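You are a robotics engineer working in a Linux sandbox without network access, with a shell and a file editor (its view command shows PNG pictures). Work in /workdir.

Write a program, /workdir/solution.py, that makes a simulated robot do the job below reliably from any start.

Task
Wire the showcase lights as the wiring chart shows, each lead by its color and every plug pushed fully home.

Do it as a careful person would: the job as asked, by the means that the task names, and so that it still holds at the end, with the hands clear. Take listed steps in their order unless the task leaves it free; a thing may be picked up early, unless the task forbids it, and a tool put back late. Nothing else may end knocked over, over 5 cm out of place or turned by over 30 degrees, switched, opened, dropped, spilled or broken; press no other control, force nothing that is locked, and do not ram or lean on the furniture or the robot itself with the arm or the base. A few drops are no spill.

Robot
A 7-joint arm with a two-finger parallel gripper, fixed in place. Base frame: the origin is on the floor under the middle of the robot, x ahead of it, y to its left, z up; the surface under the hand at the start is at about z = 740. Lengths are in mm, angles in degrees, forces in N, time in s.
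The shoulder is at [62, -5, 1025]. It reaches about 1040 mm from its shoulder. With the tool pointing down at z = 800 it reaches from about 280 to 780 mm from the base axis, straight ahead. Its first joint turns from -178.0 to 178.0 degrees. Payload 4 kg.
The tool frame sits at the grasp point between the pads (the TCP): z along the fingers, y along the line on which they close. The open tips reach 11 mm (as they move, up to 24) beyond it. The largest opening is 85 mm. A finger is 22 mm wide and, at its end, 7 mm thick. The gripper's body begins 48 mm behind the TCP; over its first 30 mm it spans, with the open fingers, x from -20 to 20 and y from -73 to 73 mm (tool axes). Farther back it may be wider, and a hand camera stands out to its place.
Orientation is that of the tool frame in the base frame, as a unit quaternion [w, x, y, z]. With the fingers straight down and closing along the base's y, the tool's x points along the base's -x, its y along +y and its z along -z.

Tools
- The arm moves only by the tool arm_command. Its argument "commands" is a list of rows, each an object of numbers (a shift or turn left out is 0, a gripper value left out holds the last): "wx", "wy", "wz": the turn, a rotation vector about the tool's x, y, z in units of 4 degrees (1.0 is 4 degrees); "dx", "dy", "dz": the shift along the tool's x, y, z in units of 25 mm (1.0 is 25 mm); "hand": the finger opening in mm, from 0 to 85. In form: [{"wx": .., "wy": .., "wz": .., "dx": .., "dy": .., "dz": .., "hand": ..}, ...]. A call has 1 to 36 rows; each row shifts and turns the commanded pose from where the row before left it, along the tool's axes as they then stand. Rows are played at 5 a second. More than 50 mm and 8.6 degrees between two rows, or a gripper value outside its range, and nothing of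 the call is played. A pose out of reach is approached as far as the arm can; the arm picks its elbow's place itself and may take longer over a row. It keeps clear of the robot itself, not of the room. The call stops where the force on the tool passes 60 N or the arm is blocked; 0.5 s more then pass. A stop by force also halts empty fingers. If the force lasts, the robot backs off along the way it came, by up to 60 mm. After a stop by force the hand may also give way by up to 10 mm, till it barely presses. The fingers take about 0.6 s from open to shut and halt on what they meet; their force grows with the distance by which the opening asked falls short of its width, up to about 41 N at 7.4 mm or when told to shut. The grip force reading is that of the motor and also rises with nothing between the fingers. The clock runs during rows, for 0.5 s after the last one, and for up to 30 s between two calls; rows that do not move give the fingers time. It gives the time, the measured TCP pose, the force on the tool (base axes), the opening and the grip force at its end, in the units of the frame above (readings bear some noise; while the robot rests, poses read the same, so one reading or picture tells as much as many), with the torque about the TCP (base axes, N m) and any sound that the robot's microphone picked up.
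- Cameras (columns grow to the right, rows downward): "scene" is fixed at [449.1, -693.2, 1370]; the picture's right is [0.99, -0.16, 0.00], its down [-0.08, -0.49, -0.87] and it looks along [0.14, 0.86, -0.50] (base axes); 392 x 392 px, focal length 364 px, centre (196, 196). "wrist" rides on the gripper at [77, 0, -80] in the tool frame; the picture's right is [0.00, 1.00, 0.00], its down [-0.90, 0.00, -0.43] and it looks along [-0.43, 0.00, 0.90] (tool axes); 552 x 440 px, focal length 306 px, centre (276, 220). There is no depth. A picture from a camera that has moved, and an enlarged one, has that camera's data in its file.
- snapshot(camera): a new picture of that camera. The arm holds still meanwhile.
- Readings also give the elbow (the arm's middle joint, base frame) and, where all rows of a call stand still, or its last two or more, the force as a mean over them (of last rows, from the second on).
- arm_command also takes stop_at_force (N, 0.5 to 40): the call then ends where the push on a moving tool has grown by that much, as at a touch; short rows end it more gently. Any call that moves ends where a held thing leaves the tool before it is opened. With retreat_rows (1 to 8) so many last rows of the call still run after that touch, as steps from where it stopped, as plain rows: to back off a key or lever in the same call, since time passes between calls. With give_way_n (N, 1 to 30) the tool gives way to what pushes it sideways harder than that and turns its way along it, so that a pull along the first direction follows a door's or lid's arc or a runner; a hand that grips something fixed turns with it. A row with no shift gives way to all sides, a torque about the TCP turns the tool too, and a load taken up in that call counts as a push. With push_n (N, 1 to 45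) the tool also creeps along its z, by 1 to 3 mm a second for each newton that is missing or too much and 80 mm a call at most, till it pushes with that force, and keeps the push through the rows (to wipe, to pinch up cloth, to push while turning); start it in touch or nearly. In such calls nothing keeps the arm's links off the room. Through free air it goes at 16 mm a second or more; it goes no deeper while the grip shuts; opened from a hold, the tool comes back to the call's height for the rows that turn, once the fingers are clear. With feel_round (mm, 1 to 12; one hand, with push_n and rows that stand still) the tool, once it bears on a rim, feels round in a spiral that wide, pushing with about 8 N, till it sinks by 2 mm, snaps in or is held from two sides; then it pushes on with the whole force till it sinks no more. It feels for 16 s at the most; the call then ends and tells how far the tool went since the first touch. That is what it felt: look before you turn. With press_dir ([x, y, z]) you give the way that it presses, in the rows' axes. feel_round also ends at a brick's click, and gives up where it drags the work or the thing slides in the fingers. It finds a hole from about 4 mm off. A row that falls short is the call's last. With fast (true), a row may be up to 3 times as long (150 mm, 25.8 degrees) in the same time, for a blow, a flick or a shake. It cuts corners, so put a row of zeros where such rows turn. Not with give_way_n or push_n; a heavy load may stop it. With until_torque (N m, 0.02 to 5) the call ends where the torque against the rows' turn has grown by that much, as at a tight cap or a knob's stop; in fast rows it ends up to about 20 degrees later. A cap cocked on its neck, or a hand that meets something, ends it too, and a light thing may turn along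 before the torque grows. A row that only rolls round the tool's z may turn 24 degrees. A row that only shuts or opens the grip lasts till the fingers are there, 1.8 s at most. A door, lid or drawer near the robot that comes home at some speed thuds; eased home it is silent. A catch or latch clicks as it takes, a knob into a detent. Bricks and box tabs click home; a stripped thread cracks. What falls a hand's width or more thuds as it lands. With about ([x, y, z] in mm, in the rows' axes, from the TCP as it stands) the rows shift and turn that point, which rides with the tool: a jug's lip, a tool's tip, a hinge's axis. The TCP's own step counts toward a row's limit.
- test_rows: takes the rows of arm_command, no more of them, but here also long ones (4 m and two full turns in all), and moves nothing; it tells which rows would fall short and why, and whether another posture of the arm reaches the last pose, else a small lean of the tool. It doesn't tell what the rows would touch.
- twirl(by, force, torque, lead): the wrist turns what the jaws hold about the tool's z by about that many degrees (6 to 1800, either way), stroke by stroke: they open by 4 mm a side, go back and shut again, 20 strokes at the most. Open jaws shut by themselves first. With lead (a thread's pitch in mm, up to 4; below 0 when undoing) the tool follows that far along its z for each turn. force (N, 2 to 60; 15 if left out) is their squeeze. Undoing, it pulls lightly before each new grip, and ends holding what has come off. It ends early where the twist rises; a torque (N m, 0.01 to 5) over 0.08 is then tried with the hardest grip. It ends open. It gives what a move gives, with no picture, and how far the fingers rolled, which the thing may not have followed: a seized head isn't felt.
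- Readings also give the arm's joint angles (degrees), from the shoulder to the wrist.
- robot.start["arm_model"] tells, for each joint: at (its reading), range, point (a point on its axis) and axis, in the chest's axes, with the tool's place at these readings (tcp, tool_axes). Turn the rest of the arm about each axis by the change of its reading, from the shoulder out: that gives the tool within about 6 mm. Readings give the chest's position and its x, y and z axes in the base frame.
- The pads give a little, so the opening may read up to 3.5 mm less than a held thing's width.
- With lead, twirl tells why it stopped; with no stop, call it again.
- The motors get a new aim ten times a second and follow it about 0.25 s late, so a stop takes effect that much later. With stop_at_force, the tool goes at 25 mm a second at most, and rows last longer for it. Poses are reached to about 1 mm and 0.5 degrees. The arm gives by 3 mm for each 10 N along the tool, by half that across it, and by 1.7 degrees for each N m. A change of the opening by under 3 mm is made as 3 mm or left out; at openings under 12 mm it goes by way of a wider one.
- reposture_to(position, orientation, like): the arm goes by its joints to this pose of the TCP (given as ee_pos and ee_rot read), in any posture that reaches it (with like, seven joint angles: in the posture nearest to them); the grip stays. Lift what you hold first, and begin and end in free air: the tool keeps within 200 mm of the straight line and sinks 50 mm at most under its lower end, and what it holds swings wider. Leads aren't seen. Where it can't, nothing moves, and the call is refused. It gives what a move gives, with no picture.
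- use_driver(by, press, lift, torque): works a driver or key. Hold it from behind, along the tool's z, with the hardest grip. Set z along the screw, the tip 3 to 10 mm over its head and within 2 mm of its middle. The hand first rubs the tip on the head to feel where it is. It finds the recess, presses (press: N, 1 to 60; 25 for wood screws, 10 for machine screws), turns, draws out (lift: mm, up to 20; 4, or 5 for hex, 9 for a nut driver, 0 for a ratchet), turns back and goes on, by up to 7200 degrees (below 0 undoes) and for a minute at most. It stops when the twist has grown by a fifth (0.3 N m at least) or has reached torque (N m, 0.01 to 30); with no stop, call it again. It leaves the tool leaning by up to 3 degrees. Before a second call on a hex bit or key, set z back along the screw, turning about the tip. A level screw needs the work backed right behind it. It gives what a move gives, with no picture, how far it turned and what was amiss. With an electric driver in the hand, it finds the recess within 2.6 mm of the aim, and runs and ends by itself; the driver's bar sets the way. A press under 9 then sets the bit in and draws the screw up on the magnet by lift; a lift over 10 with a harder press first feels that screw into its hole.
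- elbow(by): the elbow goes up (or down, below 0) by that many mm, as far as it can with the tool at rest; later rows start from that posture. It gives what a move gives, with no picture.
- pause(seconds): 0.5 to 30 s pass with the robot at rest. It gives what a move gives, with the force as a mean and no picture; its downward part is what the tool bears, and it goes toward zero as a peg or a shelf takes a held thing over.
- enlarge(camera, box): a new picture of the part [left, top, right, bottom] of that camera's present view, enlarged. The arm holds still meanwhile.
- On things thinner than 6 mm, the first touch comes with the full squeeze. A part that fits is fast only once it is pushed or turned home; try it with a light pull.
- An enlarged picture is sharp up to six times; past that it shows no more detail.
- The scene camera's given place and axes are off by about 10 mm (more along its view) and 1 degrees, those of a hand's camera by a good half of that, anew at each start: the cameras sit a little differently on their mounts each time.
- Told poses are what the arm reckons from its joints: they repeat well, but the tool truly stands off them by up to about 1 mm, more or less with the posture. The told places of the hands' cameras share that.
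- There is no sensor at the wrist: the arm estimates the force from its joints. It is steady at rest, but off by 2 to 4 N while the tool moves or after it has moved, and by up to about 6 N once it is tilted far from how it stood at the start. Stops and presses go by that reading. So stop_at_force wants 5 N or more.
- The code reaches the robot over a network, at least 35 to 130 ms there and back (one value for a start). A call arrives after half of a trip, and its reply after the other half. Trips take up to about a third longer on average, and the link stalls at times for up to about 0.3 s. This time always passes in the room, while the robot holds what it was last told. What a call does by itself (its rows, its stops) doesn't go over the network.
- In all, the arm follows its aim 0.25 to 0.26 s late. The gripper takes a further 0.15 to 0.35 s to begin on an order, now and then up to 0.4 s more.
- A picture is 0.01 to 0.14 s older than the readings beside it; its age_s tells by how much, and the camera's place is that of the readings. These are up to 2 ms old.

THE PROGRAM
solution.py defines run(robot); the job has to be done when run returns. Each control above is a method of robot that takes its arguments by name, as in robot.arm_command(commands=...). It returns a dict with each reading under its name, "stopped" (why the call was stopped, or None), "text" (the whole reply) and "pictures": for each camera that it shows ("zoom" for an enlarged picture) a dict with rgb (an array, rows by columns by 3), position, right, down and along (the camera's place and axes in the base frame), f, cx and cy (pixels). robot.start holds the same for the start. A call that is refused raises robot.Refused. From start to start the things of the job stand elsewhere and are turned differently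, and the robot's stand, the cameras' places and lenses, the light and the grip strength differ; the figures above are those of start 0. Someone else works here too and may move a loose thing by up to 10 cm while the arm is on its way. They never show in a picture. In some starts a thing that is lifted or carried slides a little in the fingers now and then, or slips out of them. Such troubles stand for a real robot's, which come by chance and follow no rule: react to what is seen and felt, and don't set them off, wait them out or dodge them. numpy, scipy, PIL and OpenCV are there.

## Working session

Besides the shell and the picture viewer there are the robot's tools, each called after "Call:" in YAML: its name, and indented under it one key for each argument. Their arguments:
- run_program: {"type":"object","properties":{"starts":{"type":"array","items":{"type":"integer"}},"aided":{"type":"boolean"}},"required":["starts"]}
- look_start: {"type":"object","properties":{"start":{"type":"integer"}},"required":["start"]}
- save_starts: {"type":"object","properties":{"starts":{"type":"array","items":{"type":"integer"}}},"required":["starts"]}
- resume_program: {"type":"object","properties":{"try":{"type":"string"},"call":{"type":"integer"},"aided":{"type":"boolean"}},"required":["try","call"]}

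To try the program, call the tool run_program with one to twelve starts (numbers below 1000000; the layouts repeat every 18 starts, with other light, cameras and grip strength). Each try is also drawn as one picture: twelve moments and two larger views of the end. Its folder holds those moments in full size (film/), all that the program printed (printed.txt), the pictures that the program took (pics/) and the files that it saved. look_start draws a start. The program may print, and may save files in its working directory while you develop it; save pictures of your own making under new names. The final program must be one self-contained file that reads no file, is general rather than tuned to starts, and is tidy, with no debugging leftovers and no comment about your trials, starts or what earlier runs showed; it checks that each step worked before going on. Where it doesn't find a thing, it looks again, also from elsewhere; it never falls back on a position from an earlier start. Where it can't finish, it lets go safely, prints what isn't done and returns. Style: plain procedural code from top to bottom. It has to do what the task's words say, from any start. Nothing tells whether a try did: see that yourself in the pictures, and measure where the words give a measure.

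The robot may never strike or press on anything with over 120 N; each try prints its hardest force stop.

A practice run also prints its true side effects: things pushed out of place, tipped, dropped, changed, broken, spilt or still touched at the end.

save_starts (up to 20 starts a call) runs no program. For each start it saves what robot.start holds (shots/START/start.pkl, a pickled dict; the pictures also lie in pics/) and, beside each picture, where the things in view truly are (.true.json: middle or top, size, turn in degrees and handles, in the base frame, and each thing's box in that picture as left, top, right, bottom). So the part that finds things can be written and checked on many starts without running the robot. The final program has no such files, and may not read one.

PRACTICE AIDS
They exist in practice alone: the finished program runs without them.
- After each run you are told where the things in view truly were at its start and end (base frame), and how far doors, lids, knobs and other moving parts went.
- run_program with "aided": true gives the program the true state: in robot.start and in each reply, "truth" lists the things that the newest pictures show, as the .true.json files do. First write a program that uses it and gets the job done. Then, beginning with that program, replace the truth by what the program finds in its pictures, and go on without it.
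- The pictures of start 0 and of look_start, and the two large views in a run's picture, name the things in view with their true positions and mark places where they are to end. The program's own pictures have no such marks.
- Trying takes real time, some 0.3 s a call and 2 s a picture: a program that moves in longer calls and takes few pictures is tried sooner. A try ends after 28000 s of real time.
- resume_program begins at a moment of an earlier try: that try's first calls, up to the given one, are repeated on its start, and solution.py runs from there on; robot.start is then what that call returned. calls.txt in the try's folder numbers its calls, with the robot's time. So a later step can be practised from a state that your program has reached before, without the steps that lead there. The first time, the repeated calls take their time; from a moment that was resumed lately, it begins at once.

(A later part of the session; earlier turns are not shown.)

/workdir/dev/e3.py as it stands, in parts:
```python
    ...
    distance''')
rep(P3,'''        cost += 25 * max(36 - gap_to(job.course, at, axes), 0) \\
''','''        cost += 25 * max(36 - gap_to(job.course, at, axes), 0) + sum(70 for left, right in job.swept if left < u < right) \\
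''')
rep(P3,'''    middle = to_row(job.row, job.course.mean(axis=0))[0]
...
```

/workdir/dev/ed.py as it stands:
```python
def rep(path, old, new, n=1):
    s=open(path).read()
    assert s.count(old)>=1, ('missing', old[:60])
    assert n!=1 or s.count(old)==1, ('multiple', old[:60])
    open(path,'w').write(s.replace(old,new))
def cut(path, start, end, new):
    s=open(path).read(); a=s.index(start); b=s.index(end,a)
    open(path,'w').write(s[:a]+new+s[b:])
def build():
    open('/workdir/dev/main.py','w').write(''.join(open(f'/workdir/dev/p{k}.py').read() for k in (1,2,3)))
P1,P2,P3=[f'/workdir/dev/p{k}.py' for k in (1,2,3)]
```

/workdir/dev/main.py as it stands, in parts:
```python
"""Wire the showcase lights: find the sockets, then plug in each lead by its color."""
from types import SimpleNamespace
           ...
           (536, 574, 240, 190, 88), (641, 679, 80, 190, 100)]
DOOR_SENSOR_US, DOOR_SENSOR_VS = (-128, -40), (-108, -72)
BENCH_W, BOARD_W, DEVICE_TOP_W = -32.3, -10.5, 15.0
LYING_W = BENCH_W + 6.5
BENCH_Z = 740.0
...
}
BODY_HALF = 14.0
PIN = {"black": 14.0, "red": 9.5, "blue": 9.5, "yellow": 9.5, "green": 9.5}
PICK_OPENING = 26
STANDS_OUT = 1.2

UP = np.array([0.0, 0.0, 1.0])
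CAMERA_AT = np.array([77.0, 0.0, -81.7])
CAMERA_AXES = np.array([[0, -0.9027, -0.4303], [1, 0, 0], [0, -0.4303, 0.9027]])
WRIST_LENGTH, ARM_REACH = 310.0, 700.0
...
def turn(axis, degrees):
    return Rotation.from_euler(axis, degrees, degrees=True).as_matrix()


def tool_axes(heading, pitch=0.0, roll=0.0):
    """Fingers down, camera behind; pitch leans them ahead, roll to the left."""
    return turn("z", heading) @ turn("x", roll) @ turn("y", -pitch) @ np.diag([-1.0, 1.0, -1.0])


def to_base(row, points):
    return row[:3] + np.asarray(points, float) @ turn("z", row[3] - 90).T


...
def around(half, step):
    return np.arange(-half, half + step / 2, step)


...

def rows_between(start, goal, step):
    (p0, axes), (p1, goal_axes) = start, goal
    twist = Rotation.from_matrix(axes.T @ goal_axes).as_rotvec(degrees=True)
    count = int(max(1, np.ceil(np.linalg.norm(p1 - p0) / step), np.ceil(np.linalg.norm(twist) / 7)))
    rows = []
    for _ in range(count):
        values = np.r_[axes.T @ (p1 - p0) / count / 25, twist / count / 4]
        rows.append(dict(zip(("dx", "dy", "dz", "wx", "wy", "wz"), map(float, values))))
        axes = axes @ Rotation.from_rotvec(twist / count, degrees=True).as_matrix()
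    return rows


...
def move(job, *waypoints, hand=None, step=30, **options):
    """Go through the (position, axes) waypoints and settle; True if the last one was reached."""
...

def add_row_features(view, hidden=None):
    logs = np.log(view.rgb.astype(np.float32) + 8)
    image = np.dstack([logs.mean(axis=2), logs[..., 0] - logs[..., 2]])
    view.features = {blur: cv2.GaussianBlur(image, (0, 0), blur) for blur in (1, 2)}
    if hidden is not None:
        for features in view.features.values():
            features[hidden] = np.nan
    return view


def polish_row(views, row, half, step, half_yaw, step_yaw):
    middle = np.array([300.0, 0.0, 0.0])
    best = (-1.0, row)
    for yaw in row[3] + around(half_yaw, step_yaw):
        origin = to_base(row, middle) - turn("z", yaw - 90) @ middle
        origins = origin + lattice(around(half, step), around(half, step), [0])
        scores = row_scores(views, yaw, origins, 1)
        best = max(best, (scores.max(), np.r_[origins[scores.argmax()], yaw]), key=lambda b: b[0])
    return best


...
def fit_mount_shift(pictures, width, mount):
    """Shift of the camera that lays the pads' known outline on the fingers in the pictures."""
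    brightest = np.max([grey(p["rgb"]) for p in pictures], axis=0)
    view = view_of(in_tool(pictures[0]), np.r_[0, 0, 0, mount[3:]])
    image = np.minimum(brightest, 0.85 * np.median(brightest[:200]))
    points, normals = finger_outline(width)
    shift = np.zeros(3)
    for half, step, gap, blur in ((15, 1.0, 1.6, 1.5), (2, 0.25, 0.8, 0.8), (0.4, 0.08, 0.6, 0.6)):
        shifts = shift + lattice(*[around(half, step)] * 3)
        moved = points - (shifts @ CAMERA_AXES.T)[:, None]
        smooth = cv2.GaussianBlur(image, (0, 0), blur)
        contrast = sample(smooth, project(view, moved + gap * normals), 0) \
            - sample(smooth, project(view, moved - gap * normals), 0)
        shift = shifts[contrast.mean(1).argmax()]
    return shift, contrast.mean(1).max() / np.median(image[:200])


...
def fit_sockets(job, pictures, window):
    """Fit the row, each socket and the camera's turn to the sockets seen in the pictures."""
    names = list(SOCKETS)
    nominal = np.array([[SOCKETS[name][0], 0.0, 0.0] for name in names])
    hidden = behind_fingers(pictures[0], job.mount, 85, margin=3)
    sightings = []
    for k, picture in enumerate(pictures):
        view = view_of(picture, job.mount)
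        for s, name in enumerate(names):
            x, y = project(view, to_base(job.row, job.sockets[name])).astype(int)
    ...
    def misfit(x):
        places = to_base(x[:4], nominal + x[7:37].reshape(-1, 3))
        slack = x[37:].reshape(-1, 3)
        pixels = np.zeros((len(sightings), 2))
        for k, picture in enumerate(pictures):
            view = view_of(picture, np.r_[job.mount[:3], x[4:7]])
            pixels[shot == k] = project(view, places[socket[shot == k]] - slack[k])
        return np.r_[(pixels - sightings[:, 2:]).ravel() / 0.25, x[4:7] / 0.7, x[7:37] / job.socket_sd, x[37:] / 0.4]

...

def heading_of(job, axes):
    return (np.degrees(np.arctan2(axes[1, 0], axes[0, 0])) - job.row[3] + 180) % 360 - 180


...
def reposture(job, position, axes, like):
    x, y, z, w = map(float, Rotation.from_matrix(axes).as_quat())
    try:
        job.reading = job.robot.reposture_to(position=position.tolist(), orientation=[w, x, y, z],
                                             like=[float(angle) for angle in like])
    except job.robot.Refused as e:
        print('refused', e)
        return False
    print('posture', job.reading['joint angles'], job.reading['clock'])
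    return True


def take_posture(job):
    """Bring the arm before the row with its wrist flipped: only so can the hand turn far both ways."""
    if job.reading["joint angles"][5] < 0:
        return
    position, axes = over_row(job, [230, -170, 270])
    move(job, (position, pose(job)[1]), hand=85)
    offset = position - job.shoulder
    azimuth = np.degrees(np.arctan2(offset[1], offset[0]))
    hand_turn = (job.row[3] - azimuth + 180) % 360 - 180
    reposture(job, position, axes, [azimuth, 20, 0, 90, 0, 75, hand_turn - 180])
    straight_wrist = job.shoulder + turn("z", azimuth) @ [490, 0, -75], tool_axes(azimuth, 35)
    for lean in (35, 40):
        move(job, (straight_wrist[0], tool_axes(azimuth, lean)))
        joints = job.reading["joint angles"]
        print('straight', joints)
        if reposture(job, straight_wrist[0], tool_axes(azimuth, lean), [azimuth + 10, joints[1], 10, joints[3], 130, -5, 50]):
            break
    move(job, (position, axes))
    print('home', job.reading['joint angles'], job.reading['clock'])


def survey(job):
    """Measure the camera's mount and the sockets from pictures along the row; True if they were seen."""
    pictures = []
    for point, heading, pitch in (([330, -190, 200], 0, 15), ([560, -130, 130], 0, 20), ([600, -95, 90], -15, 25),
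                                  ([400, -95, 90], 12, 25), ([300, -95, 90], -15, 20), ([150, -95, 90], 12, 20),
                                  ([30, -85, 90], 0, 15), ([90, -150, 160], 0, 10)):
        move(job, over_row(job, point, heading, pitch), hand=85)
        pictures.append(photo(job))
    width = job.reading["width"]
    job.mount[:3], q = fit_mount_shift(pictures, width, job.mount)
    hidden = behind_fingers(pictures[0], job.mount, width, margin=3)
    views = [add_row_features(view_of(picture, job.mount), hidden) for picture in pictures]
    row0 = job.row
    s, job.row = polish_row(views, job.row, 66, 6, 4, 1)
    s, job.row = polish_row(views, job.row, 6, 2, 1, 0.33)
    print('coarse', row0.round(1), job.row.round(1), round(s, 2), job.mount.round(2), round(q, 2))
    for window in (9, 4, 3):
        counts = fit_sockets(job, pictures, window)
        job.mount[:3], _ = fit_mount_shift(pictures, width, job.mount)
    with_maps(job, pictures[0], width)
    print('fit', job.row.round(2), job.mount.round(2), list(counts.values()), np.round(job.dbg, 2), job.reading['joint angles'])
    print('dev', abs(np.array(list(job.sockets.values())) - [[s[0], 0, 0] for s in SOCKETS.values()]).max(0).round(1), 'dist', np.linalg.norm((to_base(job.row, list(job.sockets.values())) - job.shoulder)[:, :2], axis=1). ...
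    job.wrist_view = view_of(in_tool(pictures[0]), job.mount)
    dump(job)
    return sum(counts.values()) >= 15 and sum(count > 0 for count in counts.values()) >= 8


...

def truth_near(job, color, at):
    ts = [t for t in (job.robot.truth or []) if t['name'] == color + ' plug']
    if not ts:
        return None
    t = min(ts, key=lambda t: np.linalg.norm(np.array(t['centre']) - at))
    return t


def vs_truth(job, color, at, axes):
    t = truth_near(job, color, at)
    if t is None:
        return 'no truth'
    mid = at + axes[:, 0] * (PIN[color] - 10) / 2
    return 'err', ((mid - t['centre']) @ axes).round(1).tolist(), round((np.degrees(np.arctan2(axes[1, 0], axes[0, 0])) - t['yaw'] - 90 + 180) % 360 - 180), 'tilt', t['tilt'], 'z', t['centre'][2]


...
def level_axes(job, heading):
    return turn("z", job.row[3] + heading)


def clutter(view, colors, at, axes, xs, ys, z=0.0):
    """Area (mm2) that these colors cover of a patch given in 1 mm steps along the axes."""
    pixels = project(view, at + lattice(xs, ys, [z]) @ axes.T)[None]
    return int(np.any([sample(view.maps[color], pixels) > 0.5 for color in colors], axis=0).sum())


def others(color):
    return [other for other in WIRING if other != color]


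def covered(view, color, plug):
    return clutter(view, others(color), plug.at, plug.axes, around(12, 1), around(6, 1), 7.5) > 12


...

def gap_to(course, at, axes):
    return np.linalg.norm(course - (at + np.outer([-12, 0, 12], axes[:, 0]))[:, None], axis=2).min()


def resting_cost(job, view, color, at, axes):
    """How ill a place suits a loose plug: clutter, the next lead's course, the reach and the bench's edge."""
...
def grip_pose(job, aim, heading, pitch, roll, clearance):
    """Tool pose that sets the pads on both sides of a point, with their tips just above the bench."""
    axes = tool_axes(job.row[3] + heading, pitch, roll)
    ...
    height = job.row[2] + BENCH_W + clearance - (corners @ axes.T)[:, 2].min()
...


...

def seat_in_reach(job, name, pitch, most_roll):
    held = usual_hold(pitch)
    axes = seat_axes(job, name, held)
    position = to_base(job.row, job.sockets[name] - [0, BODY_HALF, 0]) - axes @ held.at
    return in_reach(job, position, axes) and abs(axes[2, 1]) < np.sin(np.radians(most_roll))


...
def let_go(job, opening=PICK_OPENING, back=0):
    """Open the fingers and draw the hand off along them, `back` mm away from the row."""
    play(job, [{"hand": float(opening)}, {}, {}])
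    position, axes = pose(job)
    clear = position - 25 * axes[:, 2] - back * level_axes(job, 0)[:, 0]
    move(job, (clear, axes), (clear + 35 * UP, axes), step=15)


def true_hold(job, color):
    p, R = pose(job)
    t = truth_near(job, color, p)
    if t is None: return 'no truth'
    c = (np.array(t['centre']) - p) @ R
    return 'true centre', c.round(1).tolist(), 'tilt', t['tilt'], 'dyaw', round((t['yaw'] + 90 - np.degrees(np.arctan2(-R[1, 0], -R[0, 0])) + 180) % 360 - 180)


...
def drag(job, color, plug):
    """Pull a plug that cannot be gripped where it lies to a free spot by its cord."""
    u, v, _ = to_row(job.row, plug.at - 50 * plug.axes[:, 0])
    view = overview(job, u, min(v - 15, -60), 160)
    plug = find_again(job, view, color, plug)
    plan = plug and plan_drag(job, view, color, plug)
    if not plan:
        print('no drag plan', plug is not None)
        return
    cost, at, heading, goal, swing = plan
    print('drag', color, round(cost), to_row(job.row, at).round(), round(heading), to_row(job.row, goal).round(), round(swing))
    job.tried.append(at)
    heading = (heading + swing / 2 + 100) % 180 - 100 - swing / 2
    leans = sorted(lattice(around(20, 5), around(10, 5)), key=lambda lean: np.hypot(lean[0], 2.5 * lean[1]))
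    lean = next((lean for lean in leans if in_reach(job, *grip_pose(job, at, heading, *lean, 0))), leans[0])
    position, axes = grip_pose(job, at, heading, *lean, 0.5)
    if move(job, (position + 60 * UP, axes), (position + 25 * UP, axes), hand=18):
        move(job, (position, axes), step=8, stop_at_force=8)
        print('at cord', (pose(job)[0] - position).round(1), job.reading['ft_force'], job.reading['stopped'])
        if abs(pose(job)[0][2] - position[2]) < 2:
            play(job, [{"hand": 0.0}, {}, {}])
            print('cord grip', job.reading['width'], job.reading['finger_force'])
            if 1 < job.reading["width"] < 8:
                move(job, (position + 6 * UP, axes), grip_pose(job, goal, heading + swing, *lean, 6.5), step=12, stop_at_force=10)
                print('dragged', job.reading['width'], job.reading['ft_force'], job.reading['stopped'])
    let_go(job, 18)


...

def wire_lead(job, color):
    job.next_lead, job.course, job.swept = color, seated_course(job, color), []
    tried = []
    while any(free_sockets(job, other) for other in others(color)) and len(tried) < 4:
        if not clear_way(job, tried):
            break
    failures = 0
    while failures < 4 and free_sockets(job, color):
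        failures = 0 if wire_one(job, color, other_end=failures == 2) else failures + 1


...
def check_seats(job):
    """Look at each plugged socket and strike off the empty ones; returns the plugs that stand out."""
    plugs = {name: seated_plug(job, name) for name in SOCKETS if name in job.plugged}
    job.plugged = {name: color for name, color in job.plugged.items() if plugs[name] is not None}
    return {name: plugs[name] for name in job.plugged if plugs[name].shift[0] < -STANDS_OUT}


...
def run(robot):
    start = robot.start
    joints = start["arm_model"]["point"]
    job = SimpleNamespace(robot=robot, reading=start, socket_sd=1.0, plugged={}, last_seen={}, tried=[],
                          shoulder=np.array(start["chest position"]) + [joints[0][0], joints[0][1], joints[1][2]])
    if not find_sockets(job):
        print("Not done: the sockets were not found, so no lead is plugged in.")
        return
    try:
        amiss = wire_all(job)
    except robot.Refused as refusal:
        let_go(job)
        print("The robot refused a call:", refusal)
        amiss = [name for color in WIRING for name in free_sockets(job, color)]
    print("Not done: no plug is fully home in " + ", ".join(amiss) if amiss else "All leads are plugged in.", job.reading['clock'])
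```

Call:
run_program:
  starts: [37,39,42,43,44,47,49,51]
  aided: true

```text
start 37: the program ran to its end; ended at 561 s after 281 calls; force stops 0; side effects: none; picture: runs/022_start37/film.png
truly, at the start (base frame, mm): red lead middle [415.0, 179.0, 744.0]; red plug middle [491.0, 251.0, 746.0], turned -65.0 degrees; red plug middle [519.0, 193.0, 746.0], turned -65.0 degrees; blue lead middle [527.0, 68.0, 744.0]; blue plug middle [558.0, 168.0, 746.0], turned -35.0 degrees; blue plug middle [610.0, 132.0, 746.0], turned -35.0 degrees; yellow lead middle [519.0, -90.0, 743.0]; yellow plug middle [544.0, 11.0, 746.0], turned -32.0 degrees; yellow plug middle [598.0, -23.0, 746.0], turned -32.0 degrees; green lead middle [718.0, -179.0, 744.0]; green plug middle [720.0, -75.0, 746.0], turned -19.0 degrees; green plug middle [780.0, -96.0, 746.0], turned -19.0 degrees; sensor lead middle [276.0, 276.0, 743.0]; black plug middle [402.0, 281.0, 746.0], turned -45.0 degrees; wiring chart middle [697.0, 443.0, 873.0], turned -29.0 degrees
truly, at the end (base frame, mm): red lead middle [389.0, 292.0, 757.0]; red plug middle [416.0, 401.0, 771.0], turned -45.0 degrees; red plug middle [493.0, 324.0, 771.0], turned -45.0 degrees; blue lead middle [532.0, 148.0, 756.0]; blue plug middle [564.0, 253.0, 771.0], turned -45.0 degrees; blue plug middle [638.0, 179.0, 771.0], turned -45.0 degrees; yellow lead middle [678.0, 17.0, 756.0]; yellow plug middle [669.0, 148.0, 771.0], turned -45.0 degrees; yellow plug middle [808.0, 9.0, 771.0], turned -45.0 degrees; green lead middle [749.0, -49.0, 760.0]; green plug middle [731.0, 86.0, 771.0], turned -45.0 degrees; green plug middle [882.0, -65.0, 771.0], turned -45.0 degrees; sensor lead middle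 [360.0, 283.0, 750.0]; black plug middle [530.0, 290.0, 771.0], turned -45.0 degrees; wiring chart middle [697.0, 443.0, 873.0], turned -29.0 degrees

start 39: the program ran to its end; ended at 448 s after 220 calls; force stops 0; side effects: none; picture: runs/022_start39/film.png
truly, at the start (base frame, mm): red lead middle [290.0, 202.0, 744.0]; red plug middle [341.0, 293.0, 746.0], turned -48.0 degrees; red plug middle [385.0, 245.0, 746.0], turned -48.0 degrees; blue lead middle [410.0, 191.0, 744.0]; blue plug middle [438.0, 291.0, 746.0], turned -33.0 degrees; blue plug middle [491.0, 256.0, 746.0], turned -33.0 degrees; yellow lead middle [463.0, 99.0, 744.0]; yellow plug middle [559.0, 141.0, 746.0], turned -84.0 degrees; yellow plug middle [566.0, 78.0, 746.0], turned -84.0 degrees; green lead middle [514.0, -74.0, 743.0]; green plug middle [602.0, -19.0, 746.0], turned -76.0 degrees; green plug middle [618.0, -81.0, 746.0], turned -76.0 degrees; sensor lead middle [207.0, 349.0, 743.0]; black plug middle [336.0, 357.0, 746.0], turned -46.0 degrees; wiring chart middle [609.0, 536.0, 873.0], turned -39.0 degrees
truly, at the end (base frame, mm): red lead middle [318.0, 362.0, 757.0]; red plug middle [345.0, 472.0, 771.0], turned -45.0 degrees; red plug middle [423.0, 394.0, 771.0], turned -45.0 degrees; blue lead middle [462.0, 219.0, 757.0]; blue plug middle [493.0, 324.0, 771.0], turned -45.0 degrees; blue plug middle [567.0, 250.0, 771.0], turned -45.0 degrees; yellow lead middle [608.0, 88.0, 756.0]; yellow plug middle [598.0, 219.0, 771.0], turned -45.0 degrees; yellow plug middle [737.0, 80.0, 771.0], turned -45.0 degrees; green lead middle [679.0, 22.0, 759.0]; green plug middle [660.0, 157.0, 770.0], turned -45.0 degrees; green plug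 middle [812.0, 5.0, 771.0], turned -45.0 degrees; sensor lead middle [289.0, 353.0, 750.0]; black plug middle [460.0, 361.0, 771.0], turned -45.0 degrees; wiring chart middle [609.0, 536.0, 873.0], turned -39.0 degrees

start 42: the program ran to its end; ended at 571 s after 278 calls; force stops 0; side effects: none; picture: runs/022_start42/film.png
truly, at the start (base frame, mm): red lead middle [487.0, 236.0, 743.0]; red plug middle [511.0, 315.0, 746.0], turned -11.0 degrees; red plug middle [574.0, 303.0, 746.0], turned -11.0 degrees; blue lead middle [480.0, 88.0, 744.0]; blue plug middle [487.0, 192.0, 746.0], turned -22.0 degrees; blue plug middle [546.0, 168.0, 746.0], turned -22.0 degrees; yellow lead middle [603.0, 107.0, 744.0]; yellow plug middle [603.0, 211.0, 746.0], turned -17.0 degrees; yellow plug middle [664.0, 192.0, 746.0], turned -17.0 degrees; green lead middle [625.0, -106.0, 744.0]; green plug middle [650.0, -6.0, 746.0], turned -32.0 degrees; green plug middle [704.0, -40.0, 746.0], turned -32.0 degrees; sensor lead middle [283.0, 353.0, 743.0]; black plug middle [415.0, 367.0, 746.0], turned -48.0 degrees; wiring chart middle [702.0, 519.0, 873.0], turned -39.0 degrees
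truly, at the end (base frame, mm): red lead middle [373.0, 391.0, 757.0]; red plug middle [416.0, 472.0, 771.0], turned -45.0 degrees; red plug middle [493.0, 394.0, 771.0], turned -45.0 degrees; blue lead middle [533.0, 218.0, 757.0]; blue plug middle [564.0, 324.0, 771.0], turned -45.0 degrees; blue plug middle [638.0, 250.0, 771.0], turned -45.0 degrees; yellow lead middle [678.0, 88.0, 757.0]; yellow plug middle [669.0, 219.0, 771.0], turned -45.0 degrees; yellow plug middle [808.0, 80.0, 771.0], turned -45.0 degrees; green lead middle [748.0, 23.0, 761.0]; green plug middle [731.0, 157.0, 771.0], turned -45.0 degrees; green plug middle [882.0, 5.0, 771.0], turned -45.0 degrees; sensor lead middle [361.0, 352.0, 749.0]; black plug middle [530.0, 361.0, 771.0], turned -45.0 degrees; wiring chart middle [702.0, 519.0, 873.0], turned -39.0 degrees

start 43: the program ran to its end; ended at 536 s after 263 calls; force stops 0; side effects: none; picture: runs/022_start43/film.png
truly, at the start (base frame, mm): red lead middle [473.0, 124.0, 744.0]; red plug middle [521.0, 217.0, 746.0], turned -45.0 degrees; red plug middle [566.0, 172.0, 746.0], turned -45.0 degrees; blue lead middle [552.0, 31.0, 744.0]; blue plug middle [609.0, 118.0, 746.0], turned -51.0 degrees; blue plug middle [650.0, 68.0, 746.0], turned -51.0 degrees; yellow lead middle [635.0, 67.0, 744.0]; yellow plug middle [728.0, 115.0, 746.0], turned -81.0 degrees; yellow plug middle [738.0, 52.0, 746.0], turned -81.0 degrees; green lead middle [653.0, -131.0, 743.0]; green plug middle [743.0, -80.0, 746.0], turned -78.0 degrees; green plug middle [756.0, -142.0, 746.0], turned -78.0 degrees; sensor lead middle [360.0, 285.0, 743.0]; black plug middle [499.0, 302.0, 746.0], turned -49.0 degrees
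truly, at the end (base frame, mm): red lead middle [459.0, 292.0, 759.0]; red plug middle [486.0, 401.0, 771.0], turned -45.0 degrees; red plug middle [564.0, 323.0, 771.0], turned -45.0 degrees; blue lead middle [603.0, 148.0, 757.0]; blue plug middle [635.0, 253.0, 771.0], turned -45.0 degrees; blue plug middle [708.0, 179.0, 771.0], turned -45.0 degrees; yellow lead middle [749.0, 17.0, 756.0]; yellow plug middle [739.0, 148.0, 771.0], turned -45.0 degrees; yellow plug middle [879.0, 9.0, 771.0], turned -45.0 degrees; green lead middle [819.0, -48.0, 760.0]; green plug middle [802.0, 86.0, 771.0], turned -45.0 degrees; green plug middle [953.0, -65.0, 771.0], turned -45.0 degrees; sensor lead middle [430.0, 284.0, 750.0]; black plug middle [601.0, 290.0, 771.0], turned -45.0 degrees

start 44: the program ran to its end; ended at 540 s after 259 calls; force stops 0; side effects: none; picture: runs/022_start44/film.png
truly, at the start (base frame, mm): red lead middle [471.0, 109.0, 744.0]; red plug middle [513.0, 205.0, 746.0], turned -42.0 degrees; red plug middle [561.0, 162.0, 746.0], turned -42.0 degrees; blue lead middle [565.0, -11.0, 744.0]; blue plug middle [597.0, 88.0, 746.0], turned -36.0 degrees; blue plug middle [649.0, 51.0, 746.0], turned -36.0 degrees; yellow lead middle [627.0, -77.0, 744.0]; yellow plug middle [696.0, 1.0, 746.0], turned -60.0 degrees; yellow plug middle [728.0, -54.0, 746.0], turned -59.0 degrees; green lead middle [594.0, -186.0, 742.0]; green plug middle [685.0, -137.0, 746.0], turned -79.0 degrees; green plug middle [697.0, -200.0, 746.0], turned -79.0 degrees; sensor lead middle [306.0, 244.0, 743.0]; black plug middle [430.0, 254.0, 746.0], turned -50.0 degrees
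truly, at the end (base frame, mm): red lead middle [425.0, 256.0, 758.0]; red plug middle [451.0, 366.0, 771.0], turned -45.0 degrees; red plug middle [529.0, 288.0, 771.0], turned -44.0 degrees; blue lead middle [567.0, 113.0, 757.0]; blue plug middle [599.0, 217.0, 770.0], turned -45.0 degrees; blue plug middle [673.0, 144.0, 771.0], turned -45.0 degrees; yellow lead middle [714.0, -18.0, 757.0]; yellow plug middle [704.0, 113.0, 771.0], turned -45.0 degrees; yellow plug middle [843.0, -26.0, 771.0], turned -45.0 degrees; green lead middle [784.0, -83.0, 761.0]; green plug middle [766.0, 51.0, 771.0], turned -45.0 degrees; green plug middle [918.0, -101.0, 771.0], turned -45.0 degrees; sensor lead middle [396.0, 247.0, 750.0]; black plug middle [566.0, 254.0, 771.0], turned -45.0 degrees

start 47: the program ran to its end; ended at 644 s after 308 calls; force stops 0; side effects: none; picture: runs/022_start47/film.png
truly, at the start (base frame, mm): red lead middle [338.0, 148.0, 744.0]; red plug middle [382.0, 243.0, 746.0], turned -43.0 degrees; red plug middle [429.0, 199.0, 746.0], turned -43.0 degrees; blue lead middle [565.0, 81.0, 743.0]; blue plug middle [561.0, 184.0, 746.0], turned -14.0 degrees; blue plug middle [623.0, 169.0, 746.0], turned -14.0 degrees; yellow lead middle [577.0, -39.0, 744.0]; yellow plug middle [606.0, 61.0, 746.0], turned -34.0 degrees; yellow plug middle [659.0, 26.0, 746.0], turned -34.0 degrees; green lead middle [678.0, -17.0, 743.0]; green plug middle [730.0, 75.0, 746.0], turned -51.0 degrees; green plug middle [770.0, 25.0, 746.0], turned -51.0 degrees; sensor lead middle [254.0, 328.0, 743.0]; black plug middle [386.0, 363.0, 746.0], turned -52.0 degrees; wiring chart middle [758.0, 449.0, 873.0], turned -49.0 degrees
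truly, at the end (base frame, mm): red lead middle [353.0, 328.0, 758.0]; red plug middle [380.0, 437.0, 771.0], turned -45.0 degrees; red plug middle [458.0, 359.0, 771.0], turned -46.0 degrees; blue lead middle [495.0, 186.0, 757.0]; blue plug middle [529.0, 288.0, 771.0], turned -45.0 degrees; blue plug middle [602.0, 215.0, 771.0], turned -45.0 degrees; yellow lead middle [642.0, 53.0, 759.0]; yellow plug middle [633.0, 184.0, 771.0], turned -45.0 degrees; yellow plug middle [772.0, 44.0, 771.0], turned -46.0 degrees; green lead middle [716.0, -13.0, 756.0]; green plug middle [696.0, 121.0, 771.0], turned -45.0 degrees; green plug middle [847.0, -30.0, 771.0], turned -46.0 degrees; sensor lead middle [324.0, 318.0, 749.0]; black plug middle [495.0, 325.0, 771.0], turned -45.0 degrees; wiring chart middle [758.0, 449.0, 873.0], turned -49.0 degrees

start 49: the program ran to its end; ended at 564 s after 302 calls; force stops 0; side effects: none; picture: runs/022_start49/film.png
truly, at the start (base frame, mm): red lead middle [354.0, 254.0, 744.0]; red plug middle [438.0, 317.0, 746.0], turned -71.0 degrees; red plug middle [458.0, 256.0, 746.0], turned -71.0 degrees; blue lead middle [419.0, 143.0, 744.0]; blue plug middle [507.0, 198.0, 746.0], turned -76.0 degrees; blue plug middle [523.0, 136.0, 746.0], turned -76.0 degrees; yellow lead middle [535.0, 6.0, 744.0]; yellow plug middle [575.0, 102.0, 746.0], turned -41.0 degrees; yellow plug middle [624.0, 61.0, 746.0], turned -41.0 degrees; green lead middle [687.0, 20.0, 744.0]; green plug middle [671.0, 122.0, 746.0], turned -9.0 degrees; green plug middle [734.0, 112.0, 746.0], turned -9.0 degrees; sensor lead middle [284.0, 353.0, 743.0]; black plug middle [410.0, 372.0, 746.0], turned -37.0 degrees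; wiring chart middle [703.0, 524.0, 873.0], turned -36.0 degrees
truly, at the end (base frame, mm): red lead middle [388.0, 363.0, 759.0]; red plug middle [415.0, 472.0, 771.0], turned -45.0 degrees; red plug middle [493.0, 394.0, 771.0], turned -45.0 degrees; blue lead middle [532.0, 219.0, 757.0]; blue plug middle [564.0, 324.0, 771.0], turned -45.0 degrees; blue plug middle [638.0, 250.0, 771.0], turned -45.0 degrees; yellow lead middle [680.0, 87.0, 756.0]; yellow plug middle [669.0, 219.0, 771.0], turned -45.0 degrees; yellow plug middle [808.0, 80.0, 771.0], turned -45.0 degrees; green lead middle [747.0, 29.0, 757.0]; green plug middle [731.0, 157.0, 771.0], turned -45.0 degrees; green plug middle [882.0, 5.0, 771.0], turned -45.0 degrees; sensor lead middle [360.0, 354.0, 750.0]; black plug middle [530.0, 361.0, 771.0], turned -45.0 degrees; wiring chart middle [703.0, 524.0, 873.0], turned -36.0 degrees

start 51: the program ran to its end; ended at 643 s after 350 calls; force stops 0; side effects: none; picture: runs/022_start51/film.png
truly, at the start (base frame, mm): red lead middle [378.0, -198.0, 744.0]; red plug middle [450.0, -122.0, 746.0], turned -62.0 degrees; red plug middle [481.0, -179.0, 746.0], turned -62.0 degrees; blue lead middle [332.0, -278.0, 744.0]; blue plug middle [429.0, -240.0, 747.0], turned -86.0 degrees; blue plug middle [433.0, -304.0, 746.0], turned -87.0 degrees; yellow lead middle [418.0, -556.0, 744.0]; yellow plug middle [475.0, -469.0, 746.0], turned -51.0 degrees; yellow plug middle [516.0, -519.0, 746.0], turned -51.0 degrees; green lead middle [225.0, -467.0, 740.0]; green plug middle [326.0, -446.0, 746.0], turned -96.0 degrees; green plug middle [319.0, -510.0, 746.0], turned -96.0 degrees; sensor lead middle [354.0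, 1.0, 743.0]; black plug middle [464.0, -70.0, 746.0], turned -86.0 degrees; wiring chart middle [812.0, -307.0, 873.0], turned -96.0 degrees
truly, at the end (base frame, mm): red lead middle [431.0, -63.0, 757.0]; red plug middle [528.0, -10.0, 771.0], turned -90.0 degrees; red plug middle [528.0, -120.0, 771.0], turned -90.0 degrees; blue lead middle [431.0, -271.0, 757.0]; blue plug middle [528.0, -220.0, 771.0], turned -90.0 degrees; blue plug middle [528.0, -324.0, 771.0], turned -90.0 degrees; yellow lead middle [442.0, -467.0, 757.0]; yellow plug middle [528.0, -368.0, 771.0], turned -90.0 degrees; yellow plug middle [528.0, -565.0, 771.0], turned -90.0 degrees; green lead middle [446.0, -563.0, 760.0]; green plug middle [528.0, -456.0, 771.0], turned -90.0 degrees; green plug middle [528.0, -670.0, 771.0], turned -90.0 degrees; sensor lead middle [404.0, -57.0, 751.0]; black plug middle [530.0, -170.0, 771.0], turned -90.0 degrees
```

```bash
cd /workdir && ls runs | head -30; ls view; ls runs/00[0-3]*/pics/*.png | head -40
```

```text
002_start1
003_start5
004_start23
004_start5
005_start5
006_start5
007_start0
007_start4
007_start9
008_start0
009_start0
009_start7
010_start0
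011_start1
011_start2
011_start3
011_start4
011_start5
011_start6
012_start10
012_start11
012_start12
012_start13
012_start14
012_start15
012_start16
012_start17
012_start18
012_start7
012_start8
a.png
b.png
scenes0.png
scenes1.png
scenes2.png
wrists0.png
wrists1.png
wrists2.png
runs/002_start1/pics/000_scene.png
runs/002_start1/pics/000_wrist.png
runs/003_start5/pics/000_scene.png
runs/003_start5/pics/000_wrist.png
runs/003_start5/pics/001_zoom.png
runs/003_start5/pics/003_wrist.png
runs/003_start5/pics/005_wrist.png
runs/003_start5/pics/007_wrist.png
runs/003_start5/pics/008_zoom.png
runs/003_start5/pics/012_wrist.png
runs/003_start5/pics/014_wrist.png
runs/003_start5/pics/015_zoom.png
runs/003_start5/pics/019_wrist.png
runs/003_start5/pics/021_wrist.png
runs/003_start5/pics/022_zoom.png
runs/003_start5/pics/026_wrist.png
runs/003_start5/pics/028_wrist.png
runs/003_start5/pics/029_zoom.png
runs/003_start5/pics/032_wrist.png
runs/003_start5/pics/035_wrist.png
runs/003_start5/pics/036_zoom.png
runs/003_start5/pics/041_wrist.png
runs/003_start5/pics/042_zoom.png
runs/003_start5/pics/047_wrist.png
```

View /workdir/runs/003_start5/pics/001_zoom.png

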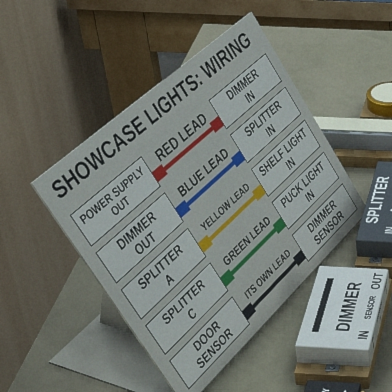

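```bash
cd /workdir && cat > dev/clean.py <<'EOF'
"""dev/main.py -> dev/final.py without the debugging lines"""
import re
s=open('/workdir/dev/main.py').read()
def rep(a,b):
    global s
    assert s.count(a)==1,(s.count(a),a); s=s.replace(a,b)
for fn in ('dump','truth_near','vs_truth','true_hold','extra'):
    s,n=re.subn(r'^def %s\(.*?\n(?=\n*(?:def |# ---))\n*'%fn,'',s,flags=re.S|re.M); assert n==1,fn
s=''.join(l for l in s.splitlines(True) if not re.match(r"\s*(print\('|job\.dbg|dump\(job\)|held\.view =|free = \[fit|row0 =)",l))
rep('job.robot.Refused as e:','job.robot.Refused:')
rep('job.mount[:3], q = ','job.mount[:3] = ')
rep('job.mount[:3], _ = ','job.mount[:3] = ')
rep('    return shift, contrast.mean(1).max() / np.median(image[:200])\n','    return shift\n')
rep('    s, job.row = polish_row(views, job.row, 66','    _, job.row = polish_row(views, job.row, 66')
rep('    s, job.row = polish_row(views, job.row, 6,','    _, job.row = polish_row(views, job.row, 6,')
rep('x[7:37] / job.socket_sd','x[7:37]')
rep('socket_sd=1.0, ','')
rep(", job.reading['clock'])",")")
s=re.sub(r'\n{4,}','\n\n\n',s)
open('/workdir/dev/final.py','w').write(s)
EOF
python3 dev/clean.py && python3 -m pyflakes dev/final.py 2>&1 | head; grep -n "print\|truth\|dbg" dev/final.py; wc dev/final.py; awk 'length>120{print FILENAME": "FNR": "length}' dev/final.py | wc -l; awk 'length>120{print FNR": "$0}' dev/final.py
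```

```text
python3.13: No module named pyflakes
1073:        print("Not done: the sockets were not found, so no lead is plugged in.")
1079:        print("The robot refused a call:", refusal)
1081:    print("Not done: no plug is fully home in " + ", ".join(amiss) if amiss else "All leads are plugged in.")
 1081  6736 52452 dev/final.py
7
456:             near = (abs(np.arange(drop.shape[1]) - peak[:, None]) <= 10) * np.maximum(drop - 0.6 * drop.max(axis=1)[:, None], 0)
458:             clear = np.isfinite(profile[np.arange(len(peak))[:, None], np.clip(peak[:, None] + [-2, 18], 0, len(offsets) - 1)]).all(axis=1)
515:         if reposture(job, straight_wrist[0], tool_axes(azimuth, lean), [azimuth + 10, joints[1], 10, joints[3], 130, -5, 50]):
621:         cost += 25 * max(36 - gap_to(job.course, at, axes), 0) + sum(70 for left, right in job.swept if left < u < right) \
842:                 across = clutter(view, others(color), goal, level_axes(job, heading + swing), np.arange(-15, pull), around(8, 1))
843:                 cost = grip_cost + resting_cost(job, view, color, landing, axes) + 2 * across + 0.3 * pull + 0.4 * abs(swing)
867:                 move(job, (position + 6 * UP, axes), grip_pose(job, goal, heading + swing, *lean, 6.5), step=12, stop_at_force=10)
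```

```bash
cd /workdir && cat > /tmp/e.py <<'EOF'
import sys; sys.path.insert(0,'/workdir/dev')
from ed import *
rep(P1,'"""Wire the showcase lights: find the sockets, then plug in each lead by its color."""','''"""Wire the showcase lights.

The row of devices is found in the scene picture and its sockets are measured with the wrist
camera. Then, lead by lead, each plug is found by its color, gripped, carried to its socket and
pushed in until it snaps. A last look at every socket decides what has to be done again.
"""''')
rep(P1,'''DOOR_SENSOR_US, DOOR_SENSOR_VS = (-128, -40), (-108, -72)
BENCH_W,''','''DOOR_SENSOR_US, DOOR_SENSOR_VS = (-128, -40), (-108, -72)
# Heights in the row frame; LYING_W is that of the axis of a plug on the bench.
BENCH_W,''')
rep(P1,'''BODY_HALF = 14.0
PIN =''','''
# Plug frame: origin in the middle of its body, x towards the pin, z up.
BODY_HALF = 14.0
PIN =''')
rep(P1,'STANDS_OUT = 1.2\n','MOST_STANDING_OUT = 1.2\n')
rep(P3,'-STANDS_OUT','-MOST_STANDING_OUT')
rep(P1,'''UP = np.array([0.0, 0.0, 1.0])
CAMERA_AT''','''UP = np.array([0.0, 0.0, 1.0])
# The wrist camera in the tool frame; the wrist's distance from the TCP and, at most, from the shoulder.
CAMERA_AT''')
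rep(P1,'''def to_base(row, points):
''','''def to_base(row, points):
    """From the row frame to the base frame; a row is its origin and the azimuth of its v axis."""
''')
rep(P1,'''def rows_between(start, goal, step):
''','''def rows_between(start, goal, step):
    """Rows of arm_command that lead straight from one (position, axes) to another."""
''')
rep(P1,'''def add_row_features(view, hidden=None):
''','''def add_row_features(view, hidden=None):
    """Give the view images of its grey level and brownness, at two blurs."""
''')
rep(P1,'''def polish_row(views, row, half, step, half_yaw, step_yaw):
''','''def polish_row(views, row, half, step, half_yaw, step_yaw):
    """The best score and place of the row on a grid round this place."""
''')
rep(P1,'''    """Fit the row, each socket and the camera's turn to the sockets seen in the pictures."""''',
'''    """Fit the row, each socket and the camera's turn to the pictures; tells how often each socket was seen."""''')
rep(P2,'''            near = (abs(np.arange(drop.shape[1]) - peak[:, None]) <= 10) * np.maximum(drop - 0.6 * drop.max(axis=1)[:, None], 0)
''','''            near = (abs(np.arange(drop.shape[1]) - peak[:, None]) <= 10) \\
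                * np.maximum(drop - 0.6 * drop.max(axis=1)[:, None], 0)
''')
rep(P2,'''            clear = np.isfinite(profile[np.arange(len(peak))[:, None], np.clip(peak[:, None] + [-2, 18], 0, len(offsets) - 1)]).all(axis=1)
''','''            ends = np.clip(peak[:, None] + [-2, 18], 0, len(offsets) - 1)
            clear = np.isfinite(np.take_along_axis(profile, ends, axis=1)).all(axis=1)
''')
rep(P2,'''    straight_wrist = job.shoulder + turn("z", azimuth) @ [490, 0, -75], tool_axes(azimuth, 35)
    for lean in (35, 40):
        move(job, (straight_wrist[0], tool_axes(azimuth, lean)))
        joints = job.reading["joint angles"]
        print('straight', joints)
        if reposture(job, straight_wrist[0], tool_axes(azimuth, lean), [azimuth + 10, joints[1], 10, joints[3], 130, -5, 50]):
            break
''','''    # The wrist can flip only where it is nearly straight.
    for lean in (35, 40):
        straight = job.shoulder + turn("z", azimuth) @ [490, 0, -75], tool_axes(azimuth, lean)
        move(job, straight)
        joints = job.reading["joint angles"]
        print('straight', joints)
        if reposture(job, *straight, [azimuth + 10, joints[1], 10, joints[3], 130, -5, 50]):
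            break
''')
rep(P2,'''def heading_of(job, axes):
''','''def heading_of(job, axes):
    """Degrees by which the x axis points left of the way into the sockets."""
''')
rep(P3,'''        cost += 25 * max(36 - gap_to(job.course, at, axes), 0) + sum(70 for left, right in job.swept if left < u < right) \\
''','''        cost += 25 * max(36 - gap_to(job.course, at, axes), 0) \\
            + sum(70 for left, right in job.swept if left < u < right) \\
''')
rep(P3,'''                across = clutter(view, others(color), goal, level_axes(job, heading + swing), np.arange(-15, pull), around(8, 1))
                cost = grip_cost + resting_cost(job, view, color, landing, axes) + 2 * across + 0.3 * pull + 0.4 * abs(swing)
''','''                way = level_axes(job, heading + swing)
                across = clutter(view, others(color), goal, way, np.arange(-15, pull), around(8, 1))
                cost = grip_cost + resting_cost(job, view, color, landing, axes) \\
                    + 2 * across + 0.3 * pull + 0.4 * abs(swing)
''')
rep(P3,'''                move(job, (position + 6 * UP, axes), grip_pose(job, goal, heading + swing, *lean, 6.5), step=12, stop_at_force=10)
''','''                pulled = grip_pose(job, goal, heading + swing, *lean, 6.5)
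                move(job, (position + 6 * UP, axes), pulled, step=12, stop_at_force=10)
''')
rep(P3,'''def covered(view, color, plug):
''','''def covered(view, color, plug):
    """Whether another lead lies across the plug."""
''')
rep(P3,'''def gap_to(course, at, axes):
''','''def gap_to(course, at, axes):
    """Distance of a plug from a lead's course."""
''')
rep(P3,'''def seat_in_reach(job, name, pitch, most_roll):
''','''def seat_in_reach(job, name, pitch, most_roll):
    """Whether a plug that is gripped at this pitch can be pushed home in the socket."""
''')
rep(P3,'''def wire_lead(job, color):
''','''def wire_lead(job, color):
    """Clear other leads' plugs out of this lead's way, then seat its plugs."""
''')
rep(P3,'''    """Open the fingers and draw the hand off along them, `back` mm away from the row."""''',
'''    """Set the fingers to this opening and draw the hand off along them, `back` mm away from the row."""''')
rep(P3,'    cost, at, heading, goal, swing = plan\n    print(\'drag\', color, round(cost),','    _, at, heading, goal, swing = plan\n    print(\'drag\', color, round(plan[0]),')
rep(P3,'''    job = SimpleNamespace(robot=robot, reading=start, socket_sd=1.0, plugged={}, last_seen={}, tried=[],''',
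'''    # plugged: socket -> color; last_seen: color -> u of its plugs; tried: where a plug was slid or a cord pulled
    job = SimpleNamespace(robot=robot, reading=start, socket_sd=1.0, plugged={}, last_seen={}, tried=[],''')
build()
EOF
python3 /tmp/e.py && python3 dev/clean.py && awk 'length>120{print FNR": "$0}' dev/final.py; python3 - <<'EOF'
import ast,builtins
src=open('/workdir/dev/final.py').read(); t=ast.parse(src)
top={n.name for n in t.body if isinstance(n,ast.FunctionDef)}|{x.id for n in t.body if isinstance(n,ast.Assign) for x in ast.walk(n) if isinstance(x,ast.Name) and isinstance(x.ctx,ast.Store)}|{'np','cv2','SimpleNamespace','least_squares','Rotation'}
used={x.id for x in ast.walk(t) if isinstance(x,ast.Name) and isinstance(x.ctx,ast.Load)}
print('unused top',top-used)
for f in t.body:
    if isinstance(f,ast.FunctionDef):
        st={x.id for x in ast.walk(f) if isinstance(x,ast.Name) and isinstance(x.ctx,ast.Store)}|{a.arg for x in ast.walk(f) if isinstance(x,ast.arguments) for a in x.args+x.kwonlyargs+[y for y in (x.vararg,x.kwarg) if y]}|{x.name for x in ast.walk(f) if isinstance(x,(ast.FunctionDef,ast.ExceptHandler)) and x is not f and x.name}
        ld={x.id for x in ast.walk(f) if isinstance(x,ast.Name) and isinstance(x.ctx,ast.Load)}
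        if st-ld-{'_'}: print(f.name,'unused',st-ld-{'_'})
        if ld-st-top-set(dir(builtins)): print(f.name,'undefined',ld-st-top-set(dir(builtins)))
        if st&top-{f.name}: print(f.name,'shadows',st&top)
EOF
sed -n '/^def take_posture/,/^# -* room round/p' dev/final.py; sed -n '/^def push(/,$p' dev/final.py
```

```text
unused top {'run'}
def take_posture(job):
    """Bring the arm before the row with its wrist flipped: only so can the hand turn far both ways."""
    if job.reading["joint angles"][5] < 0:
        return
    position, axes = over_row(job, [230, -170, 270])
    move(job, (position, pose(job)[1]), hand=85)
    offset = position - job.shoulder
    azimuth = np.degrees(np.arctan2(offset[1], offset[0]))
    hand_turn = (job.row[3] - azimuth + 180) % 360 - 180
    reposture(job, position, axes, [azimuth, 20, 0, 90, 0, 75, hand_turn - 180])
    # The wrist can flip only where it is nearly straight.
    for lean in (35, 40):
        straight = job.shoulder + turn("z", azimuth) @ [490, 0, -75], tool_axes(azimuth, lean)
        move(job, straight)
        joints = job.reading["joint angles"]
        if reposture(job, *straight, [azimuth + 10, joints[1], 10, joints[3], 130, -5, 50]):
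            break
    move(job, (position, axes))


def survey(job):
    """Measure the camera's mount and the sockets from pictures along the row; True if they were seen."""
    pictures = []
    for point, heading, pitch in (([330, -190, 200], 0, 15), ([560, -130, 130], 0, 20), ([600, -95, 90], -15, 25),
                                  ([400, -95, 90], 12, 25), ([300, -95, 90], -15, 20), ([150, -95, 90], 12, 20),
                                  ([30, -85, 90], 0, 15), ([90, -150, 160], 0, 10)):
        move(job, over_row(job, point, heading, pitch), hand=85)
        pictures.append(photo(job))
    width = job.reading["width"]
    job.mount[:3] = fit_mount_shift(pictures, width, job.mount)
    hidden = behind_fingers(pictures[0], job.mount, width, margin=3)
    views = [add_row_features(view_of(picture, job.mount), hidden) for picture in pictures]
    _, job.row = polish_row(views, job.row, 66, 6, 4, 1)
    _, job.row = polish_row(views, job.row, 6, 2, 1, 0.33)
    for window in (9, 4, 3):
        counts = fit_sockets(job, pictures, window)
        job.mount[:3] = fit_mount_shift(pictures, width, job.mount)
    with_maps(job, pictures[0], width)
    job.wrist_view = view_of(in_tool(pictures[0]), job.mount)
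    return sum(counts.values()) >= 15 and sum(count > 0 for count in counts.values()) >= 8


def find_sockets(job):
    """Find the row in the scene picture, else by looking round with the hand, and survey it."""
    view = add_row_features(view_of(job.robot.start["pictures"]["scene"]))
    for azimuth in (0, -35, 0, 35, 70, 35, 0):
        job.mount = np.zeros(6)
        job.sockets = {name: np.array([socket[0], 0.0, 0.0]) for name, socket in SOCKETS.items()}
        score, job.row = search_row(view)
        if score > 0.5:
            take_posture(job)
            if survey(job):
                return True
        move(job, (job.shoulder + turn("z", azimuth) @ [450, 0, 60], tool_axes(azimuth, 35)), hand=85)
        picture = photo(job)
        view = add_row_features(view_of(picture), behind_fingers(picture, np.zeros(6), 85, margin=12))
    return False


# ---------------------------------------------------------------- room round a plug
def push(job, **options):
    """Push the held plug straight into the row; True if it was heard to snap home."""
    inward = level_axes(job, 0)[:, 0] @ pose(job)[1]
    play(job, [{}] * 12, push_n=24, press_dir=inward.tolist(), **options)
    snapped = "snap" in job.reading["text"]
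    play(job, [{}] * 6, push_n=1, press_dir=inward.tolist())
    return snapped


def touch_pose(job, held, color, name):
    """Tool pose at which the held plug's tip is at the socket's mouth."""
    axes = seat_axes(job, name, held)
    tip = held.at + held.axes[:, 0] * (BODY_HALF + PIN[color])
    return to_base(job.row, job.sockets[name]) - axes @ tip, axes


def carry(job, held, color, name):
    """Bring the held plug before its socket; False if it slipped out or its cord caught."""
    touch, axes = touch_pose(job, held, color, name)
    inward = level_axes(job, 0)[:, 0]
    position, taken_axes = held.taken_at
    if not move(job, (position + 48 * UP, taken_axes), (touch - 45 * inward + 25 * UP, axes),
                (touch - 12 * inward + 12 * UP, axes), (touch - 10 * inward, axes), step=20, stop_at_force=10):
        return False
    return True


def tipped(held, degrees):
    """The hold if the cord has tipped the plug nose down by this much."""
    axes = held.axes @ turn("y", degrees)
    return SimpleNamespace(at=held.at + BODY_HALF * (held.axes - axes)[:, 0], axes=axes)


def plug_in(job, held, color, name):
    """Push the carried plug home, if it still sits right in the fingers; True if it snapped in."""
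    inward = level_axes(job, 0)[:, 0]
    view = hand_view(job, held)
    seen = fit_plug([view], color, held, [4, 0.01, 0.01, 0.01, 0.01, 0.01])
    if not holding(job) or abs(seen.shift[0]) > 2.5 or seen.fitting < 0.4 * held.fitting:
        return False
    for tip, feel in ((0, False), (0, True), (6, True), (-6, True), (12, True)):
        touch, axes = touch_pose(job, tipped(held, tip), color, name)
        move(job, (touch - 8 * inward, axes), (touch - 2 * inward, axes), step=8)
        if (feel and push(job, feel_round=4)) or (holding(job) and push(job)):
            return True
        position, tilted_axes = pose(job)
        move(job, (position - inward * ((position - touch) @ inward + 8), tilted_axes), step=5)
        if not holding(job):
            break
    return False


def resting_pose(job, held, name):
    """Tool pose that lays the held plug down before its socket, away from where it was taken."""
    axes = level_axes(job, 0) @ held.axes.T
    for v in (-55, -100):
        position = to_base(job.row, [SOCKETS[name][0], v, LYING_W]) - axes @ held.at
        if np.linalg.norm(position - held.taken_at[0]) > 25 and in_reach(job, position, axes):
            return position, axes
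    return held.taken_at


def free_sockets(job, color):
    return [name for name in WIRING[color] if name not in job.plugged]


def wire_one(job, color, other_end):
    """One try at seating the lead's next plug; True if it was seated."""
    free = free_sockets(job, color)
    plugs = sorted(search(job, color, len(free)), key=lambda plug: to_row(job.row, plug.at)[0])
    if not plugs:
        return False
    places, goals = [to_row(job.row, plug.at)[0] for plug in plugs], [SOCKETS[name][0] for name in free]
    job.last_seen[color] = np.mean(places)
    # The left plug goes to the left socket. The one that need not pass the other goes first.
    left_first = abs(goals[0] - places[0]) + 500 * (goals[0] > places[-1] - 30) \
        <= abs(goals[-1] - places[-1]) + 500 * (goals[-1] < places[0] + 30)
    plug, name = (plugs[0], free[0]) if left_first != other_end else (plugs[-1], free[-1])
    held = pick_up(job, color, plug, name)
    if held is None:
        return False
    if not carry(job, held, color, name):
        snagged = holding(job)
        lay_down(job, *held.taken_at)
        if snagged:
            drag(job, color, plug)
        return False
    if not plug_in(job, held, color, name):
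        lay_down(job, *resting_pose(job, held, name))
        return False
    job.plugged[name] = color
    let_go(job, back=4)
    return True


def wire_lead(job, color):
    """Clear other leads' plugs out of this lead's way, then seat its plugs."""
    job.next_lead, job.course, job.swept = color, seated_course(job, color), []
    tried = []
    while any(free_sockets(job, other) for other in others(color)) and len(tried) < 4:
        if not clear_way(job, tried):
            break
    failures = 0
    while failures < 4 and free_sockets(job, color):
        failures = 0 if wire_one(job, color, other_end=failures == 2) else failures + 1


# ---------------------------------------------------------------- checking

def seated_plug(job, name):
    """The socket's plug as it is seen from above, or None if there is none."""
    color, view = job.plugged[name], overview(job, SOCKETS[name][0], -35, 75)
    home = SimpleNamespace(at=to_base(job.row, job.sockets[name] - [0, BODY_HALF, 0]), axes=level_axes(job, 0))
    plug = fit_plug([view], color, home, [5, 1, 0.01, 8, 0.01, 2], (6.0, 3.0, 1.5, 1.0), front=10)
    top = clutter(view, [color], home.at, home.axes, np.arange(-13, 0), around(4, 1), 6.5)
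    return plug if top > 50 else None


def push_again(job, name, plug):
    """Grip a plug that stands out of its socket and push it home; if it doesn't snap, take it out again."""
    pitch = next((pitch for pitch in range(0, 24, 4) if seat_in_reach(job, name, pitch, 22)), 24)
    held = usual_hold(pitch)
    axes = seat_axes(job, name, held)
    position = plug.at - axes @ (held.at - [3, 0, 0])
    if move(job, (position - 50 * axes[:, 2], axes), (position - 25 * axes[:, 2], axes), hand=PICK_OPENING) \
            and move(job, (position, axes), step=8, stop_at_force=8):
        play(job, [{"hand": 0.0}, {}, {}])
        if holding(job) and not push(job):
            move(job, (position - 30 * level_axes(job, 0)[:, 0], axes), step=4)
            del job.plugged[name]
            lay_down(job, *grip_pose(job, to_base(job.row, [SOCKETS[name][0], -75, LYING_W]), 0, pitch, 0, 3))
            return
    let_go(job, back=4)


def check_seats(job):
    """Look at each plugged socket and strike off the empty ones; returns the plugs that stand out."""
    plugs = {name: seated_plug(job, name) for name in SOCKETS if name in job.plugged}
    job.plugged = {name: color for name, color in job.plugged.items() if plugs[name] is not None}
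    return {name: plugs[name] for name in job.plugged if plugs[name].shift[0] < -MOST_STANDING_OUT}


def wire_all(job):
    """Wire lead after lead, in further rounds for what is left; returns the sockets that are still amiss."""
    standing_out = {}
    for _ in range(5):
        for name, plug in standing_out.items():
            push_again(job, name, plug)
        for color in WIRING:
            if free_sockets(job, color):
                wire_lead(job, color)
        standing_out = check_seats(job)
        amiss = list(standing_out) + [name for color in WIRING for name in free_sockets(job, color)]
        if not amiss:
            break
    overview(job, 330)
    return amiss


def run(robot):
    start = robot.start
    joints = start["arm_model"]["point"]
    # plugged: socket -> color; last_seen: color -> u of its plugs; tried: where a plug was slid or a cord pulled
    job = SimpleNamespace(robot=robot, reading=start, plugged={}, last_seen={}, tried=[],
                          shoulder=np.array(start["chest position"]) + [joints[0][0], joints[0][1], joints[1][2]])
    if not find_sockets(job):
        print("Not done: the sockets were not found, so no lead is plugged in.")
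        return
    try:
        amiss = wire_all(job)
    except robot.Refused as refusal:
        let_go(job)
        print("The robot refused a call:", refusal)
        amiss = [name for color in WIRING for name in free_sockets(job, color)]
    print("Not done: no plug is fully home in " + ", ".join(amiss) if amiss else "All leads are plugged in.")
```

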